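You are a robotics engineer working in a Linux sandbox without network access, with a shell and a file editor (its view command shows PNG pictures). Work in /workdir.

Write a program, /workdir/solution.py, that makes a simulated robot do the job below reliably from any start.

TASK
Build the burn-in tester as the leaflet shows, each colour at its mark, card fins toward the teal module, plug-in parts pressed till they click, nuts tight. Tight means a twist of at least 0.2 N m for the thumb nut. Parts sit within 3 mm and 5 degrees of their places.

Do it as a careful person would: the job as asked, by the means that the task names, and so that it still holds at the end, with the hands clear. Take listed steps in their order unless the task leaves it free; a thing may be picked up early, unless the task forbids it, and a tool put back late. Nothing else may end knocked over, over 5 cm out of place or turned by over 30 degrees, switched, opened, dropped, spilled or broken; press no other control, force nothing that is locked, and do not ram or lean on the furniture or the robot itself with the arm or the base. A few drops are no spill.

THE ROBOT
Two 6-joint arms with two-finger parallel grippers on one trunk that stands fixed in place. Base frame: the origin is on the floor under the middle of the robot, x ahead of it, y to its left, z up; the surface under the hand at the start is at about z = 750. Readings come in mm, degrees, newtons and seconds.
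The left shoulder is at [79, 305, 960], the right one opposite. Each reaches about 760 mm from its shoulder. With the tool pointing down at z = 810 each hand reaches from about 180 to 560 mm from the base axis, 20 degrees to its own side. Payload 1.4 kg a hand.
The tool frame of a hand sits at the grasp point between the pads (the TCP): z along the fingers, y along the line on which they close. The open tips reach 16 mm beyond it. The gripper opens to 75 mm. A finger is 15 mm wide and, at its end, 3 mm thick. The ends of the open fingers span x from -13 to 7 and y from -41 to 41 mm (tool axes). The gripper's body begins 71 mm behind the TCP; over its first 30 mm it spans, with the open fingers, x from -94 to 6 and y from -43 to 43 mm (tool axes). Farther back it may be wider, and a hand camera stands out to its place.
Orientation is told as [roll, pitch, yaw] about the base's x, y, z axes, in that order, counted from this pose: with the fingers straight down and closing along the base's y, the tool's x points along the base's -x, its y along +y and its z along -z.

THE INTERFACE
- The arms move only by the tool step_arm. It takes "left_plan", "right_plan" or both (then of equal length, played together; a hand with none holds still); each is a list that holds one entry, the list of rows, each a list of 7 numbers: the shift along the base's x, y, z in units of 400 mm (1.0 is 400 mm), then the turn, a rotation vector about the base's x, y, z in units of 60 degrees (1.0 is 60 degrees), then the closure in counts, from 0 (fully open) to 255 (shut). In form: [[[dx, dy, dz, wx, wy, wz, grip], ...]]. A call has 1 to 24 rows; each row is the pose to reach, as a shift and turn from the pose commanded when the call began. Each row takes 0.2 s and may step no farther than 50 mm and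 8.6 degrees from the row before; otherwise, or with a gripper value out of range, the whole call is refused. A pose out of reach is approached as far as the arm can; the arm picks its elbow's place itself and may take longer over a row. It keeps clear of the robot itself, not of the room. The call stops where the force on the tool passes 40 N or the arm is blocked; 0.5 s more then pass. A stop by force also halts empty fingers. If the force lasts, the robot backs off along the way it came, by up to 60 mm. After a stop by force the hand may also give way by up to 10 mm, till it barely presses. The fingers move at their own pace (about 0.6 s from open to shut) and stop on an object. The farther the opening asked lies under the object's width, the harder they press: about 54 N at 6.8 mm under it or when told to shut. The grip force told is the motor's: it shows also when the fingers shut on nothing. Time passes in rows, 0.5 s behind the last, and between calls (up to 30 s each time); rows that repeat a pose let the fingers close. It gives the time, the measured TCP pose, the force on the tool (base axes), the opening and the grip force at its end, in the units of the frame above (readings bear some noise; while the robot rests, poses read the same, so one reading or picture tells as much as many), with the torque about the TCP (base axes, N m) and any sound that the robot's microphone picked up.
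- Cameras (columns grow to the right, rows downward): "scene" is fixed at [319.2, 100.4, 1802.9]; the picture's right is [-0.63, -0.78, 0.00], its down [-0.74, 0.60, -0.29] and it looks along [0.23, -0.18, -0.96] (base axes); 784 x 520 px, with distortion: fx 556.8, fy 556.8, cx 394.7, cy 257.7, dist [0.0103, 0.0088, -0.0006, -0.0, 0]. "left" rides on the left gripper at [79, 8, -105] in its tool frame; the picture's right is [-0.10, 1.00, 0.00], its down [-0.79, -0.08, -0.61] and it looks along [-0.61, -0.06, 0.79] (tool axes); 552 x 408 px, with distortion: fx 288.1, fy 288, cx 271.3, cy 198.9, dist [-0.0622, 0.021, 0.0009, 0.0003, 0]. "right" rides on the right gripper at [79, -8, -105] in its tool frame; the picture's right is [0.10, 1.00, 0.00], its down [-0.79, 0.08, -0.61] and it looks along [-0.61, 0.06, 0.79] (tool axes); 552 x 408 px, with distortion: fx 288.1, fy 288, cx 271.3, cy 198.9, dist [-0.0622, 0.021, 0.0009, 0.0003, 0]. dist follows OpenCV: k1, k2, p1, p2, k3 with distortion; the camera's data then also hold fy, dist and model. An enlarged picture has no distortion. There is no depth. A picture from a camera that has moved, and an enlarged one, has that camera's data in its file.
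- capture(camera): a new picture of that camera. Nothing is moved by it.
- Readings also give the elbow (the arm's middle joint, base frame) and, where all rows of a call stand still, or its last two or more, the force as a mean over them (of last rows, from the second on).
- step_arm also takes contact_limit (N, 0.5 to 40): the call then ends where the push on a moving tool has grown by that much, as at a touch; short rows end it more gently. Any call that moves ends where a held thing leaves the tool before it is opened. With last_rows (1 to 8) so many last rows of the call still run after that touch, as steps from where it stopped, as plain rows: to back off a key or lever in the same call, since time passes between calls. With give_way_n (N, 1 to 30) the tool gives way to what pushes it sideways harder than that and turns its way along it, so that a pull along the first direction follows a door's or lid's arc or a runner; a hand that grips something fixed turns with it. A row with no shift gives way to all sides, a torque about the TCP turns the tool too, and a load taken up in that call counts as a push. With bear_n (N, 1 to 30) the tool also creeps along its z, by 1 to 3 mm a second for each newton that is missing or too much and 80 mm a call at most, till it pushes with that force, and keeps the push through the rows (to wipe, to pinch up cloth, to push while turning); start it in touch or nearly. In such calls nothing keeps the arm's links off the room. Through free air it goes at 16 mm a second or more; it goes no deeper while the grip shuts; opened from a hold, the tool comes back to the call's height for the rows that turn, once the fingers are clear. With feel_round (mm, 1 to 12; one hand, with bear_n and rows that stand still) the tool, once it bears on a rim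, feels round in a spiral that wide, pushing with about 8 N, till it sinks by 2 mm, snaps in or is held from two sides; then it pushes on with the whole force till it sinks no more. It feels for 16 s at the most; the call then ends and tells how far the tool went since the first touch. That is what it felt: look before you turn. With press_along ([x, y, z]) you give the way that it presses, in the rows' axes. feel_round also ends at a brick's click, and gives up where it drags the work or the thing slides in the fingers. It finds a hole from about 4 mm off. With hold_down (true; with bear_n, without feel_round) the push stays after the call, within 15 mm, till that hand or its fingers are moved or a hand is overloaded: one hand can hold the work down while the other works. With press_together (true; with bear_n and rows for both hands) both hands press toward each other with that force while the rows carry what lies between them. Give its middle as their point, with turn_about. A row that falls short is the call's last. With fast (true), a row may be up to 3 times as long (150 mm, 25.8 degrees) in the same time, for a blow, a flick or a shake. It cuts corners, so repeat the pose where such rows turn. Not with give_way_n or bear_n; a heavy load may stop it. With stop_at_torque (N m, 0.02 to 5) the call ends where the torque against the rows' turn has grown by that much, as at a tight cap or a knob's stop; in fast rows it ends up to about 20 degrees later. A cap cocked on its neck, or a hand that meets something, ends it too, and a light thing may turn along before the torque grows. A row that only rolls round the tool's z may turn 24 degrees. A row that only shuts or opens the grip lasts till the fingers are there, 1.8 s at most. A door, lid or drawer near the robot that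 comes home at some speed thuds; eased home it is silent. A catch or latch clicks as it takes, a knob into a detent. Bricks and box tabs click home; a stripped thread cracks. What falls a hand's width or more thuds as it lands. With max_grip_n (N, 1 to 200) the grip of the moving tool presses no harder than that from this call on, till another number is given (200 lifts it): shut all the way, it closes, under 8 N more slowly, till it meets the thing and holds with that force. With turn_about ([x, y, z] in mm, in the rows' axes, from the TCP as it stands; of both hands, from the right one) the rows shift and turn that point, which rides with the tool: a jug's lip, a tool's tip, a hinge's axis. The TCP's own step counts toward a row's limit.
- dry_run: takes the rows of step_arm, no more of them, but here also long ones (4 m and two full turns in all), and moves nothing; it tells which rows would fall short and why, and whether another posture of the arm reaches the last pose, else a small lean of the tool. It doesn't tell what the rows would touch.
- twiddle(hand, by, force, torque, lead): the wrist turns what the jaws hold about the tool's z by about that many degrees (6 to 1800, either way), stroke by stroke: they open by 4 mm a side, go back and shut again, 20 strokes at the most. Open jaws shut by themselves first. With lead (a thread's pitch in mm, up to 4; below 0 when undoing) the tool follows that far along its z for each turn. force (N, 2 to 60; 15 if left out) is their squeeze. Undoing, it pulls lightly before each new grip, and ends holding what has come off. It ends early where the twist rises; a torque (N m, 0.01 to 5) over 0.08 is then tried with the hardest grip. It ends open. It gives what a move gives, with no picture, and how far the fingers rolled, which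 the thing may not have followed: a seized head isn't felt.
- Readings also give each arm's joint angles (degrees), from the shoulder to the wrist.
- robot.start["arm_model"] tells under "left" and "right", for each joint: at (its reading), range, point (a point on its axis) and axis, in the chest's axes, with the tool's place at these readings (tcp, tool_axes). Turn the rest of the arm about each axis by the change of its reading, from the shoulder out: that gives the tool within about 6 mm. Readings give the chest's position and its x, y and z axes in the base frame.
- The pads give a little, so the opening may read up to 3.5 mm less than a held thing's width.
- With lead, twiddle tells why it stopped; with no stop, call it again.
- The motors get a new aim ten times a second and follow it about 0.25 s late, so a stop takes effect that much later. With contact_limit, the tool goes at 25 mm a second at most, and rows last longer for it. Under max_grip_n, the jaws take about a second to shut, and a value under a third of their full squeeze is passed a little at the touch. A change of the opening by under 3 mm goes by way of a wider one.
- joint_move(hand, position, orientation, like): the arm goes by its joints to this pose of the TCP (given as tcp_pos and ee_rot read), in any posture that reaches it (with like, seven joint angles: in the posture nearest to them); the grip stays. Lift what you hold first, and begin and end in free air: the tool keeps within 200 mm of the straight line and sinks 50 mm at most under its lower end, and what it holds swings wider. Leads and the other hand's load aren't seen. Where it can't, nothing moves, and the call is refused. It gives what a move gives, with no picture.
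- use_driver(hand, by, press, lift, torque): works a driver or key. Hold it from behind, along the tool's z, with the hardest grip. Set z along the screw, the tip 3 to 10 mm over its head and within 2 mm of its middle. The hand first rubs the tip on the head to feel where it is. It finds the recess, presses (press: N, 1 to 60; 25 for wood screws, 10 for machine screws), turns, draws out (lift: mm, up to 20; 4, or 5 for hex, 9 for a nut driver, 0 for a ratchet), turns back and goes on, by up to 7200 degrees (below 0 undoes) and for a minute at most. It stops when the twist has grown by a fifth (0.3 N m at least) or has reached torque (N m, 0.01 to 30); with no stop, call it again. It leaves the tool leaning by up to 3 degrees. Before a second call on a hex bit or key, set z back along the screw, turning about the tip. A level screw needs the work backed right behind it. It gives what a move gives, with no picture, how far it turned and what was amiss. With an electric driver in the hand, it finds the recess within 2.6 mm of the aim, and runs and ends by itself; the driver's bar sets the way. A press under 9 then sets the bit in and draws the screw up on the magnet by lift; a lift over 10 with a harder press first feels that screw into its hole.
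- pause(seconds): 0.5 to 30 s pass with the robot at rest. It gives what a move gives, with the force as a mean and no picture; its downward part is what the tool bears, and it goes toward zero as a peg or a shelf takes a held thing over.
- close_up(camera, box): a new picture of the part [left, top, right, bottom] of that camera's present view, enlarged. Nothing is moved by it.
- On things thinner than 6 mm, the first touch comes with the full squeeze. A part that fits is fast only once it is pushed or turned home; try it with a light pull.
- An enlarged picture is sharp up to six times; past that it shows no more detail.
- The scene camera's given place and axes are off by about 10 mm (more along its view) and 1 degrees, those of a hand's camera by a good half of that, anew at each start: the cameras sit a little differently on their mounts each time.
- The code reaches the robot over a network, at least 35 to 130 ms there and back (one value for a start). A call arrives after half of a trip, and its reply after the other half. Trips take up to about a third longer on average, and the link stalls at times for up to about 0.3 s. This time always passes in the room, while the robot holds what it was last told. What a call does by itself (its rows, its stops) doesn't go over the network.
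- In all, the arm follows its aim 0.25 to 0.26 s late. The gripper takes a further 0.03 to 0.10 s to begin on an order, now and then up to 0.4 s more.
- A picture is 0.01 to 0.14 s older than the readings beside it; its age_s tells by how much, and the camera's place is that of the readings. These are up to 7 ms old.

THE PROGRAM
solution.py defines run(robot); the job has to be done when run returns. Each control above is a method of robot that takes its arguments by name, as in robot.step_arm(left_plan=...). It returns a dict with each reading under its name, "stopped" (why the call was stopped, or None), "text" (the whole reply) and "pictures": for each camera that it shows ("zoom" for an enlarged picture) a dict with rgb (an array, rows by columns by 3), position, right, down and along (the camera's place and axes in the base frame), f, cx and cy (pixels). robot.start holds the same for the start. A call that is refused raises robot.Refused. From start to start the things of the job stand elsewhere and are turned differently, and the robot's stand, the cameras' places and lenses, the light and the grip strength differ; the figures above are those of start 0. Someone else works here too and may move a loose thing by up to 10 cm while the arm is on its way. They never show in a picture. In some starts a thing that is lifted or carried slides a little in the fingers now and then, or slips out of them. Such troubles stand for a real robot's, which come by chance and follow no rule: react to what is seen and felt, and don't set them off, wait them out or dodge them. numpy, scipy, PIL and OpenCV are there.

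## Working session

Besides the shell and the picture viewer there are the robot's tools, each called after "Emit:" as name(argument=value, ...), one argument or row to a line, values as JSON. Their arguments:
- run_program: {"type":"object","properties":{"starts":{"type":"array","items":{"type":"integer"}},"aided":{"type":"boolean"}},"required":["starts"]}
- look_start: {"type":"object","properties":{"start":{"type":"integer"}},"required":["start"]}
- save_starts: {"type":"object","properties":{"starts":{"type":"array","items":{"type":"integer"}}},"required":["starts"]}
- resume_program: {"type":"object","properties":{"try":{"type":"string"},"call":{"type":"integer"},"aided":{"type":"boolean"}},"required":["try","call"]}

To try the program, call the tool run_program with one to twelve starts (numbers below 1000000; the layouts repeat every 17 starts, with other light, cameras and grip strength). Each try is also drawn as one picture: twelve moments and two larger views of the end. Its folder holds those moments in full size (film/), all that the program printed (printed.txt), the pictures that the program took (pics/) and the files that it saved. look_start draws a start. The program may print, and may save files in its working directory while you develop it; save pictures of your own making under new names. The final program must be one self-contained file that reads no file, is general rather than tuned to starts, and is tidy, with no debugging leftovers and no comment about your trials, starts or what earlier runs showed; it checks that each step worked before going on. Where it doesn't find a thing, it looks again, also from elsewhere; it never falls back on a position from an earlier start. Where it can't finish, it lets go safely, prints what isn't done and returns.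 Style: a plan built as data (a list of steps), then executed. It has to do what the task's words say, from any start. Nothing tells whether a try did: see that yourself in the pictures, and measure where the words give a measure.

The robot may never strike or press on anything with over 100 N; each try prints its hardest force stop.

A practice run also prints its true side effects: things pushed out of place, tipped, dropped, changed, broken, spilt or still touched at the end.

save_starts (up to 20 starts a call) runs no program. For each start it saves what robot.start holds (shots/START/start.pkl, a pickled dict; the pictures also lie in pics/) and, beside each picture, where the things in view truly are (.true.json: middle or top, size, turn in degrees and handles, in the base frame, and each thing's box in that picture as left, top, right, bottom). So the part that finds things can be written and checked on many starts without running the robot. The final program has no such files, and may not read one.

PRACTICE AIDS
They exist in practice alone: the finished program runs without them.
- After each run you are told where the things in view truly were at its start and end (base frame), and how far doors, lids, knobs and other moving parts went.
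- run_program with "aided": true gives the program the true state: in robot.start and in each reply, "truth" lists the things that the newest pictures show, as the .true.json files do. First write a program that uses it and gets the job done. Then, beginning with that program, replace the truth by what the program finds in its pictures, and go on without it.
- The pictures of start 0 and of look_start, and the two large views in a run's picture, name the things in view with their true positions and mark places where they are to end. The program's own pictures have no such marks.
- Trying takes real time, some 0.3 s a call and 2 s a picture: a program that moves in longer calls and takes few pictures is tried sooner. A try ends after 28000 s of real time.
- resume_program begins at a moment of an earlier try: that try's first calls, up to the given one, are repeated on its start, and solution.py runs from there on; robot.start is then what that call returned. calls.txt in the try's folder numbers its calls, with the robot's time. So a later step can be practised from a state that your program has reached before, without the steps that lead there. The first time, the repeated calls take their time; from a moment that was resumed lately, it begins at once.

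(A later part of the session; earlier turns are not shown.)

```bash
cd /workdir; wc -l src/*.py; ls dev; ls runs | tail -8
```

```text
  115 src/a_geom.py
  355 src/b_track.py
   79 src/c_models.py
   79 src/d_kin.py
   79 src/e_hand.py
  248 src/f_arm.py
   67 src/g_parts.py
   97 src/h_cell.py
  145 src/i_plan.py
  255 src/j_survey.py
  234 src/k_skills.py
  208 src/l_fit.py
   73 src/m_run.py
 2034 total
__pycache__
board.pkl
boardpar.pkl
devlog.py
feas.py
fitboard.py
fitnut.py
fitparts.py
h.py
layouts.pkl
lib.py
mont.py
show.py
st1.py
stiff.py
sv2.py
sv3.py
t1.py
top.py
017_start0
018_start0
019_start0
020_start0
021_start0
021_start11
021_start3
022_start11
```

```bash
cd /workdir; cat src/a_geom.py src/b_track.py src/c_models.py
```

```text
"""Builds the burn-in tester with two arms, a scene camera and two hand cameras.

Lengths are in mm, angles in degrees, poses are 4 x 4 matrices.
"""
import heapq
from collections import namedtuple
from itertools import permutations
from operator import itemgetter

import cv2
import numpy as np
from scipy.spatial.transform import Rotation

cv2.setNumThreads(1)

# ---------------------------------------------------------------- poses

TABLE = 750.0
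X, Y, Z = np.eye(3)
DOWN = np.diag([-1.0, 1.0, -1.0])
CUBE = np.mgrid[-1:2:2, -1:2:2, -1:2:2].reshape(3, -1).T


def rot(vector):
    return cv2.Rodrigues(np.radians(np.asarray(vector, float)))[0]


def rotvec(matrix):
    return np.degrees(Rotation.from_matrix(matrix[:3, :3]).as_rotvec())


def pose(place=(0, 0, 0), turn=None):
    out = np.eye(4)
    out[:3, 3] = place
    if turn is not None:
        out[:3, :3] = turn
    return out


def flat(x, y, yaw=0.0, z=TABLE):
    return pose((x, y, z), rot(Z * yaw))


def turned(p, yaw):
    return p @ pose(turn=rot(Z * yaw))


def inv(p):
    return pose(-p[:3, :3].T @ p[:3, 3], p[:3, :3].T)


def apply(p, points):
    return np.asarray(points, float) @ p[:3, :3].T + p[:3, 3]


def shifted(p, shift):
    return pose(p[:3, 3] + shift, p[:3, :3])


def nudged(p, twist):
    """The pose after a shift and a turn about its own origin, both in the outer axes."""
    return pose(p[:3, 3] + twist[:3], rot(twist[3:]) @ p[:3, :3])


def between(a, b):
    """The twist that nudges a into b."""
    return np.r_[b[:3, 3] - a[:3, 3], rotvec(b[:3, :3] @ a[:3, :3].T)]


def steps(a, b, count):
    """So many evenly spaced poses that lead from a to b."""
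    twist = between(a, b)
    return [nudged(a, twist * (k + 1) / count) for k in range(count)]


def yaw_of(p):
    return np.degrees(np.arctan2(p[1, 0] - p[0, 1], p[0, 0] + p[1, 1]))


def lean_of(p):
    return np.degrees(np.arccos(np.clip(p[2, 2], -1, 1)))


def upright(p, height=0.0):
    """The pose without its lean, kept in place at that height."""
    return pose(apply(p, Z * height) - Z * height, rot(Z * yaw_of(p)))


def wrap(angle, period=360.0):
    return (angle + period / 2) % period - period / 2


def norm(v):
    return float(np.linalg.norm(v))


def lever(axes, point):
    """The twist about a point that unit shifts along and turns about the axes of a pose make."""
    out = np.kron(np.eye(2), axes[:3, :3])
    out[:3, 3:] = np.radians(np.cross(axes[:3, :3].T, point - axes[:3, 3])).T
    return out


def scatter(spread, place=None, axes=None):
    """The covariance of a pose that is uncertain by spread along and about its own or the given axes."""
    root = np.diag(np.maximum(spread, 0.01))
    if place is not None:
        root = lever(place if axes is None else axes, place[:3, 3]) @ root
    return root @ root.T


def aim(yaw, tilt):
    """Tool axes with a level closing line and the fingers tilted away from the hand camera."""
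    return rot(Z * yaw) @ rot(-Y * tilt) @ DOWN


# ---------------------------------------------------------------- shapes and edge fitting

COLOURS = {
    'wood': (222, 190, 145), 'pcb': (35, 120, 70), 'black': (42, 42, 46), 'navy': (45, 72, 120),
    'steel': (170, 175, 182), 'post': (105, 130, 115), 'gold': (225, 215, 150), 'brass': (195, 168, 65),
    'teal': (45, 155, 145), 'grey': (125, 125, 135), 'blue': (45, 75, 190), 'purple': (135, 60, 175),
    'red': (210, 55, 65), 'yellow': (225, 195, 45), 'green': (55, 175, 85), 'white': (225, 228, 228),
    'orange': (228, 125, 50), 'finger': (50, 50, 52), 'card': (45, 45, 40), 'hole': (30, 28, 25)}
SWELLING = 0.2  # by how much a thing's outline may differ from its model all round
PAINTS = list(COLOURS)
PALETTE = np.array(list(COLOURS.values()), np.float32)


def box(paint, x, y, z):
    return paint, -1, (x[0], y[0], z[0]), (x[1], y[1], z[1])


def block(paint, x, y, length, width, z):
    return box(paint, (x - length / 2, x + length / 2), (y - width / 2, y + width / 2), z)


def rod(paint, axis, middle, radius, span):
    lo, hi = np.array(middle, float) - radius, np.array(middle, float) + radius
    lo[axis], hi[axis] = span
    return paint, axis, lo, hi


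def frame(paint, x, y, length, width, wall, z):
    """Four walls round a pocket; length and width are the outer ones."""
    return ([block(paint, x + s * (length - wall) / 2, y, wall, width, z) for s in (-1, 1)]
            + [block(paint, x, y + s * (width - wall) / 2, length - 2 * wall, wall, z) for s in (-1, 1)])


class Shape:
    """A rigid thing made of boxes and rods along its axes, with points spread over their edges."""

    def __init__(self, solids, spacing=2.0):
        self.solids = solids
        self.paint = np.array([PAINTS.index(s[0]) for s in solids])
        self.axis = np.array([s[1] for s in solids])
        self.lo = np.array([s[2] for s in solids], np.float32)
        self.hi = np.array([s[3] for s in solids], np.float32)
        self.low, self.high = self.lo.min(0), self.hi.max(0)
        self.middle = (self.low + self.high) / 2.0
        self.corners = np.array([[(self.low, self.high)[i >> k & 1][k] for k in range(3)] for i in range(8)])
        self.spacing = spacing
        edges = [e for i in range(len(solids)) for e in self._edges(i)]
        self.points, self.ways, self.owner = self._stack(edges)

    @staticmethod
    def _stack(edges):
        return (np.concatenate([p for p, _, _ in edges]),
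                np.concatenate([np.broadcast_to(w, p.shape) for p, w, _ in edges]),
                np.concatenate([np.full(len(p), i) for p, _, i in edges]))

    def _line(self, i, k, point):
        length = self.hi[i, k] - self.lo[i, k]
        count = int(length / self.spacing + 0.3)
        points = np.tile(np.asarray(point, float), (count, 1))
        points[:, k] = self.lo[i, k] + length * (np.arange(count) + 1) / (count + 1)
        return points, np.eye(3)[k], i

    def _edges(self, i):
        lo, hi, k = self.lo[i], self.hi[i], self.axis[i]
        thin = hi - lo < 0.3
        if k < 0:
            for k in range(3):
                a, b = (k + 1) % 3, (k + 2) % 3
                for u in (hi[a], lo[a])[:2 - thin[a]]:
                    for v in (hi[b], lo[b])[:2 - thin[b]]:
                        yield self._line(i, k, u * np.eye(3)[a] + v * np.eye(3)[b])
            return
        a, b = np.eye(3)[(k + 1) % 3], np.eye(3)[(k + 2) % 3]
        radius = (hi - lo) @ a / 2
        count = max(8, int(2 * np.pi * radius / self.spacing))
        angle = np.arange(count)[:, None] * 2 * np.pi / count
        for end in (hi[k], lo[k])[:2 - thin[k]]:
            points = (lo + hi) / 2 + radius * (np.cos(angle) * a + np.sin(angle) * b)
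            points[:, k] = end
            yield points, np.cos(angle) * b - np.sin(angle) * a, i

    def outline(self, eye):
        """The fixed edge points together with the rods' silhouettes as seen from eye."""
        edges = []
        for i in np.nonzero(self.axis >= 0)[0]:
            k = self.axis[i]
            middle = (self.lo[i] + self.hi[i]) / 2
            side = np.cross(np.eye(3)[k], eye - middle)
            side *= (self.hi[i] - self.lo[i])[(k + 1) % 3] / 2 / max(norm(side), 1e-6)
            edges += [self._line(i, k, middle + side), self._line(i, k, middle - side)]
        if not edges:
            return self.points, self.ways, self.owner
        return tuple(np.concatenate(p) for p in zip((self.points, self.ways, self.owner), self._stack(edges)))

    def edges(self, view, place, others):
        return Edges(view, self, place, others)

    def cast(self, eye, rays):
        """Distance, solid and face (0 to 2: normal axis, 3: round) that each ray meets first."""
        eye, rays = eye.astype(np.float32), rays.astype(np.float32)
        slope = 1 / np.where(np.abs(rays) < 1e-7, np.float32(1e-7), rays)
        a, b = (self.low - eye) * slope, (self.high - eye) * slope
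        near = np.nonzero(np.minimum(a, b).max(1) <= np.maximum(a, b).min(1))[0]
        depth = np.full(len(rays), np.inf, np.float32)
        solid, face = np.zeros((2, len(rays)), int)
        if not len(near):
            return depth, solid, face
        rays, slope = rays[near], slope[near]
        a = (self.lo - eye).T[:, None, :] * slope.T[:, :, None]
        b = (self.hi - eye).T[:, None, :] * slope.T[:, :, None]
        enters, leave = np.minimum(a, b), np.maximum(a, b).min(0)
        enter = enters.max(0)
        for i in np.nonzero(self.axis >= 0)[0]:
            across = [(self.axis[i] + 1) % 3, (self.axis[i] + 2) % 3]
            radius = (self.hi[i] - self.lo[i])[across[0]] / 2
            off, way = (eye - (self.lo[i] + self.hi[i]) / 2)[across], rays[:, across]
            square = (way * way).sum(1) + 1e-9
            mid = -(way @ off) / square
            room = (radius ** 2 - ((off + way * mid[:, None]) ** 2).sum(1)) / square
            half = np.sqrt(np.maximum(room, 0))
            enter[:, i] = np.where(room > 0, np.maximum(enter[:, i], mid - half), np.inf)
            leave[:, i] = np.minimum(leave[:, i], mid + half)
        enter[(enter > leave) | (enter < 0)] = np.inf
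        first, rows = enter.argmin(1), np.arange(len(near))
        planes = enters[:, rows, first]
        depth[near], solid[near] = enter[rows, first], first
        face[near] = np.where(depth[near] > planes.max(0) + 1e-3, 3, planes.argmax(0))
        return depth, solid, face


def joined(bodies):
    """One shape made of placed shapes that stand square to each other."""
    return Shape([(paint, axis, *np.sort(apply(place, (lo, hi)), axis=0)) for shape, place in bodies
                  for paint, axis, lo, hi in shape.solids], bodies[0][0].spacing)


class View:
    """A picture without distortion and the pose of its camera (x right, y down, z along)."""

    def __init__(self, picture):
        image = np.asarray(picture['rgb'])
        self.f, self.centre = float(picture['f']), np.array([picture['cx'], picture['cy']], float)
        if picture.get('dist') is not None:
            cx, cy = self.centre
            seen = np.array([[self.f, 0, cx], [0, picture.get('fy', self.f), cy], [0, 0, 1]])
            ideal = np.array([[self.f, 0, cx], [0, self.f, cy], [0, 0, 1]])
            maps = cv2.initUndistortRectifyMap(seen, np.asarray(picture['dist'], float), None, ideal,
                                               image.shape[1::-1], cv2.CV_32FC1)
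            image = cv2.remap(image, *maps, cv2.INTER_CUBIC, borderMode=cv2.BORDER_REPLICATE)
        self.rgb = image
        self.size = np.array(image.shape[1::-1])
        self.smooth = cv2.GaussianBlur(image.astype(np.float32), (0, 0), 0.7)
        u, _, v = np.linalg.svd(np.array([picture['right'], picture['down'], picture['along']], float).T)
        self.pose = pose(picture['position'], u @ v)
        self.blind = np.zeros(image.shape[:2], np.uint8)

    def project(self, points):
        local = apply(inv(self.pose), points)
        return local[..., :2] / np.maximum(local[..., 2:], 1.0) * self.f + self.centre

    def rays(self, pixels):
        rays = np.c_[(np.reshape(pixels, (-1, 2)) - self.centre) / self.f, np.ones(np.size(pixels) // 2)]
        return rays / np.linalg.norm(rays, axis=1)[:, None] @ self.pose[:3, :3].T

    def on_plane(self, pixels, z):
        rays = self.rays(pixels)
        return self.pose[:3, 3] + rays * ((z - self.pose[2, 3]) / rays[:, 2])[:, None]

    def blank(self, pieces):
        """Marks what the convex pieces hide."""
        for piece in pieces:
            cv2.fillConvexPoly(self.blind, cv2.convexHull(np.rint(self.project(piece)).astype(np.int32)), 1)
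        self.blind = cv2.dilate(self.blind, np.ones((2 * int(2 + self.f / 300) + 1,) * 2, np.uint8))

    def sees(self, pixels, margin=3):
        inside = np.all((pixels > margin) & (pixels < self.size - 1 - margin), axis=-1)
        u, v = np.moveaxis(np.clip(pixels, 0, self.size - 1).astype(int), -1, 0)
        return inside & (self.blind[v, u] == 0)

    def sample(self, pixels):
        pixels = pixels.astype(np.float32)
        return cv2.remap(self.smooth, pixels[..., 0], pixels[..., 1], cv2.INTER_LINEAR,
                         borderMode=cv2.BORDER_REPLICATE)

    def colours(self, points, bodies):
        """The colour seen at each point; not a number where the point is hidden."""
        pixels = self.project(points)
        shown = self.trace(pixels, bodies)[0] > np.linalg.norm(points - self.pose[:3, 3], axis=1) - 2
        return np.where((shown & self.sees(pixels))[:, None], self.sample(pixels[None])[0], np.nan)

    def trace(self, pixels, bodies):
        """Distance, body (-1: the table), solid and shade (paint * 4 + face) behind each pixel."""
        rays = self.rays(pixels)
        depth = np.full(len(rays), 1e5)
        body, solid, shade = np.full(len(rays), -1), np.zeros(len(rays), int), np.full(len(rays), 2)
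        for k, (shape, place) in enumerate(bodies):
            back = inv(place)
            d, s, f = shape.cast(apply(back, self.pose[:3, 3]), rays @ back[:3, :3].T)
            hit = d < depth
            depth[hit], body[hit], solid[hit], shade[hit] = d[hit], k, s[hit], (shape.paint[s] * 4 + f)[hit]
        return depth, body, solid, shade


class Edges:
    """The edges of a placed shape that one view shows, with the colour step expected across each."""

    def __init__(self, view, shape, place, others=(), limit=900):
        self.view = view
        points, ways, owner = shape.outline(apply(inv(place), view.pose[:3, 3]))
        keep = np.nonzero(view.sees(view.project(apply(place, points)), 6))[0]
        if len(keep) > 3 * limit:
            keep = np.sort(np.random.default_rng(0).choice(keep, 3 * limit, replace=False))
        self.index, self.points, self.ways, owner = keep, points[keep], ways[keep], owner[keep]
        self.count = 0
        if not len(keep):
            return
        pixels, normals = self.locate(place)
        distance = np.linalg.norm(apply(place, self.points) - view.pose[:3, 3], axis=1)
        sides = np.concatenate([pixels - 1.2 * normals, pixels + 1.2 * normals])
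        depth, body, solid, shade = (a.reshape(2, -1) for a in view.trace(sides, [(shape, place), *others]))
        slack = 0.6 + 5 * distance / view.f
        mine = (body == 0) & (solid == owner) & (np.abs(depth - distance) < slack)
        painted = shade[0] // 4 != shade[1] // 4
        good = mine.any(0) & (depth > distance - slack).all(0) & (shade[0] != shade[1])
        self.index, self.points, self.ways = keep[good], self.points[good], self.ways[good]
        self.shade, self.painted, self.count = shade[:, good], painted[good], int(good.sum())
        self.step = PALETTE[self.shade[1] // 4] - PALETTE[self.shade[0] // 4]
        self.swelling = (((body[0] == 0) * 1.0 - (body[1] == 0)) * view.f / distance)[good]

    def locate(self, place):
        pixels = self.view.project(apply(place, self.points))
        along = self.view.project(apply(place, self.points + 0.1 * self.ways)) - pixels
        along /= np.linalg.norm(along, axis=1)[:, None] + 1e-9
        return pixels, along[:, ::-1] * (1, -1)

    def learn_colours(self, place):
        """Replaces the nominal colour steps by those that the picture shows beside the edges."""
        pixels, normals = self.locate(place)
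        seen = self.view.sample(np.array([pixels - 2 * normals, pixels + 2 * normals]))
        pair = self.shade.min(0) * 1000 + self.shade.max(0)
        sign = np.where(self.shade[0] < self.shade[1], 1, -1)[:, None]
        for key in np.unique(pair):
            rows = pair == key
            if rows.sum() >= 4:
                step = np.median(((seen[1] - seen[0]) * sign)[rows], axis=0) * sign[rows]
                self.step[rows] = 0.25 * self.step[rows] + 0.75 * step

    def response(self, place, reach):
        """How well the expected step shows at each whole-pixel offset along each edge's normal."""
        pixels, normals = self.locate(place)
        offsets = np.arange(-reach - 2, reach + 3)
        line = pixels[:, None] + offsets[:, None] * normals[:, None]
        aside = normals[:, None, ::-1] * (1.3, -1.3)
        profile = sum(self.view.sample(line + k * aside) for k in (-1, 0, 1)) / 3
        change = profile[:, 2:] - profile[:, :-2]
        way = self.step / (np.linalg.norm(self.step, axis=1)[:, None] + 1e-3)
        forward = np.einsum('nsc,nc->ns', change, way)
        astray = np.linalg.norm(change - forward[..., None] * way[:, None], axis=2)
        vague = np.linalg.norm(self.step, axis=1)[:, None] < 8
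        return pixels, normals, np.where(vague, np.linalg.norm(change, axis=2), forward - 0.3 * astray)

    def measure(self, place, reach):
        """Offset in pixels from each edge to its match, and the match's weight."""
        pixels, normals, score = self.response(place, reach)
        inner = score[:, 1:-1]
        peaks = (inner >= score[:, :-2]) & (inner >= score[:, 2:])
        offsets = np.arange(-reach, reach + 1)
        best = (np.sqrt(np.maximum(inner, 0)) * peaks * np.exp(-0.6 * (offsets / reach) ** 2)).argmax(1)
        rows = np.arange(self.count)
        a, b, c = score[rows, best], score[rows, best + 1], score[rows, best + 2]
        offset = offsets[best] + np.clip(0.5 * (a - c) / np.minimum(a - 2 * b + c, -1e-3), -0.6, 0.6)
        weight = np.clip((b - 4) / 25, 0, 1) * peaks[rows, best] * np.where(self.painted, 1, 0.4)
        return pixels, normals, offset, weight

    def slopes(self, place, normals):
        """Pixels along the normals for each mm and degree of a nudge of the shape."""
        view = self.view
        world = apply(place, self.points)
        local = apply(inv(view.pose), world)
        push = np.c_[normals, -(normals * local[:, :2]).sum(1) / local[:, 2]] * (view.f / local[:, 2:])
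        push = push @ view.pose[:3, :3].T
        return np.c_[push, np.radians(np.cross(world - place[:3, 3], push))]

    def best_shift(self, place, reach):
        """The shift in the picture, up to reach pixels, under which the edges match best."""
        _, normals, score = self.response(place, int(1.42 * reach) + 1)
        score = np.clip(score, 0, 45)[self.painted][::1 + self.count // 400]
        normals = normals[self.painted][::1 + self.count // 400]
        grid = np.mgrid[-reach:reach + 1, -reach:reach + 1].reshape(2, -1).T
        column = np.rint(normals @ grid.T).astype(int) + score.shape[1] // 2
        total = np.take_along_axis(score, column, 1).sum(0) * (1 - 0.12 * (grid ** 2).sum(1) / reach ** 2)
        return grid[total.argmax()]


class Fit:
    """A fitted pose, the share of the edges that matched, their number and the pose's information."""

    def __init__(self, place, share=0.0, count=0, information=None):
        self.pose, self.share, self.count, self.information = place, share, count, information


def fit_shape(views, shape, guess, covariance, others=(), search=0, reaches=(6, 4, 3, 2), start=None):
    """Fits a shape to its edges in the views, held to the guess by its covariance."""
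    prior = np.linalg.inv(covariance)
    place = guess if start is None else start
    swollen = np.diag([0] * 6 + [SWELLING ** -2.0])
    swollen[:6, :6] = prior
    if search:
        edges = shape.edges(views[0], place, others)
        if edges.count < 8 or edges.painted.sum() < 6:
            return Fit(guess)
        shift = edges.best_shift(place, int(search))
        normals = edges.locate(place)[1]
        slopes = edges.slopes(place, normals) * np.sqrt(20 / edges.count)
        wanted = normals @ shift * np.sqrt(20 / edges.count)
        place = nudged(place, np.linalg.solve(slopes.T @ slopes + prior, slopes.T @ wanted))
    for turn, reach in enumerate(reaches):
        if turn in (0, len(reaches) - 2):
            found = [e for e in (shape.edges(v, place, others) for v in views) if e.count]
            if sum(e.count for e in found) < 8:
                return Fit(guess)
            for edges in found if turn else ():
                edges.learn_colours(place)
        matches = [e.measure(place, reach) for e in found]
        slopes = np.concatenate([np.c_[e.slopes(place, m[1]), e.swelling] for e, m in zip(found, matches)])
        offset, weight = (np.concatenate([m[k] for m in matches]) for k in (2, 3))
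        gone, twist = np.r_[between(guess, place), 0], np.zeros(7)
        for scale in np.geomspace(reach, max(0.6, reach / 5), 5):
            trust = weight / (1 + ((offset - slopes @ twist) / scale) ** 2) ** 1.5
            information = slopes.T @ (slopes * trust[:, None]) / (1 + trust.sum() / 150)
            pull = slopes.T @ (offset * trust) / (1 + trust.sum() / 150)
            twist = np.linalg.solve(information + swollen, pull - swollen @ gone)
        place = nudged(place, twist[:6])
    information = information[:6, :6] - np.outer(information[6, :6], information[6, :6]) / (information + swollen)[6, 6]
    painted = np.concatenate([e.painted & (np.linalg.norm(e.step, axis=1) > 20) for e in found])
    matched = (np.abs(offset - slopes @ twist) < 1.3) & (weight > 0.15) & painted
    return Fit(place, matched.sum() / max(painted.sum(), 1), int(matched.sum()), information)


def search_shape(views, shape, guess, covariance, others=(), good=0.7, tries=12):
    """Fits a shape from starts scattered round the guess until one matches well."""
    rng, spread = np.random.default_rng(len(shape.points)), np.sqrt(np.diag(covariance))
    scale = views[0].f / norm(apply(guess, shape.middle) - views[0].pose[:3, 3])
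    blur = scale * (spread[:3].max() + np.radians(spread[3:].max()) * norm(shape.high - shape.low) / 4)
    reaches = [r for r in (12, 9, 6, 4, 3, 2) if r < max(5, 2.5 * blur)]
    best = Fit(guess)
    for turn in range(tries):
        start = nudged(guess, rng.multivariate_normal(np.zeros(6), covariance) * (turn > 1))
        search = min(70, (2.5 if turn != 1 else 6) * blur + 2) if turn or blur > 3 else 0
        fit = fit_shape(views, shape, guess, 4 * covariance, others, search, reaches, start)
        best = max(best, fit, key=lambda f: f.share * min(1, f.count / 40))
        if best.share > good:
            break
    return fit_shape(views, shape, guess, 4 * covariance, others, 0, (3, 2, 2), best.pose) if best.count else best


# ---------------------------------------------------------------- the kit

PCB, POST_TOP, STUD_TOP = 13.6, 79.6, 99.0
ROW = 26.0 * np.arange(2, -3, -1)
POSTS = ((12.0, 79.0), (12.0, -79.0))
KIT_PAINTS = {'module': ('grey', 'teal'), 'card': ('red', 'yellow', 'green', 'white', 'orange'),
              'fuse': ('purple', 'orange', 'orange', 'purple', 'orange')}
MARKS = {'module': [(-74.5, y, PCB) for y in (106, -106)], 'card': [(-24.8, y, 34.5) for y in ROW],
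         'fuse': [(-65.5, y, PCB) for y in ROW]}


def chassis_shape(marks):
    """Origin on the table under the middle, x toward the fan sockets; the marks run from +y to -y."""
    film = (PCB, PCB + 0.05)
    solids = [block('steel', 0, 0, 177, 258, (4, 13)), block('pcb', 0, 0, 172.6, 252, (13, PCB))]
    solids += [box('navy', x, (-64, 64), (PCB, 46.75)) for x in ((-24.7, -21.7), (46.3, 49.3))]
    for side, (x, y), mark in zip((1, -1), POSTS, marks['module']):
        solids += [rod('gold', 2, (end, side * 122, 0), 2.5, film) for end in (-82, 82)]
        solids += frame('black', 58, side * 106, 19, 25, 1.8, (PCB, 19.3))
        solids += frame('black', -45, side * 106, 45, 25, 2, (PCB, 19.1))
        solids += frame('navy', 71, side * 36, 22.2, 66.8, 2.7, (PCB, 29.5))
        solids += [rod('post', 2, (x, y, 0), 5.5, (PCB, POST_TOP)), rod('steel', 2, (x, y, 0), 2.8, (POST_TOP, STUD_TOP)),
                   block(mark, -74.5, side * 106, 6, 24, film)]
    for tooth in zip([*(ROW + 1.5), -64], [64, *(ROW - 1.5)]):
        solids += [box('navy', x, tooth, (PCB, 48.3)) for x in ((-21.7, -18), (42.3, 46.3))]
    for y, card, fuse in zip(ROW, marks['card'], marks['fuse']):
        solids += frame('black', 12, y, 53.3, 6.5, 2.2, (PCB, 20.7)) + frame('black', -57.7, y, 8.2, 22.1, 2.6, (PCB, 21.2))
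        solids += [rod(card, 0, (0, y, 34.5), 6, (-24.75, -24.7)), block(fuse, -65.5, y, 6, 16, film)]
    return Shape(solids)


def module_shape(paint):
    return Shape([block(paint, 0, 0, 52, 29.9, (5.5, 25.5)), block('black', 0, 0, 40, 20, (0, 5.5))], 1.5)


def relay_shape():
    return Shape([block('blue', 0, 0, 21, 27.9, (5.5, 33.5)), block('black', 0, 0, 14.2, 20.2, (0, 5.5))], 1.2)


def fan_shape():
    return Shape([block('black', 0, 0, 15, 60, (0, 60))], 1.5)


def card_shape(paint):
    """The fins stand out toward -y."""
    return Shape([block(paint, 0, 0, 47.6, 11.7, (52.7, 64)), block('card', 0, 0, 66, 1.6, (7.5, 53.3)),
                  block('card', 0, 0, 48, 1.6, (0, 7.5)), box('grey', (-13, 13), (-7, -0.8), (20, 43.4))], 1.5)


def fuse_shape(paint):
    return Shape([block(paint, 0, 0, 5.1, 18.8, (7.2, 19))] + [block('steel', 0, y, 0.8, 5.2, (0, 7.2)) for y in (-4.7, 4.7)], 0.8)


def bar_shape():
    return Shape([block('steel', 0, 0, 22, 180, (0, 9))] + [rod('hole', 2, (0, y, 0), 3.4, (9, 9.05)) for _, y in POSTS], 1.5)


def nut_shape():
    return Shape([rod('brass', 2, (0, 0, 0), 12.55, (4, 14)), rod('brass', 2, (0, 0, 0), 7, (0, 4)),
                  rod('hole', 2, (0, 0, 0), 3.5, (14, 14.05))], 1.0)


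def rack_shape():
    return Shape([block('black', 0, 0, 80, 170, (0, 4))]
                 + [s for k in range(-2, 3) for s in frame('black', 0, 32 * k, 73.4, 9, 3, (4, 20))])


def fan_tray_shape():
    return Shape([block('black', 0, 0, 44, 176, (0, 4))] + [s for y in (-48, 48) for s in frame('black', 0, y, 22, 67, 2.7, (4, 15))])


def fuse_strip_shape():
    return Shape([block('black', 0, 0, 30, 180, (0, 3.7))] + [block('black', 0, 36 * k, 8.6, 23, (3.7, 11.2)) for k in range(-2, 3)], 1.5)


def bar_rest_shape():
    return Shape([block('black', 0, 0, 36, 130, (0, 4))] + [block('black', 0, y, 28, 6, (4, 12)) for y in (-50, 50)])
```

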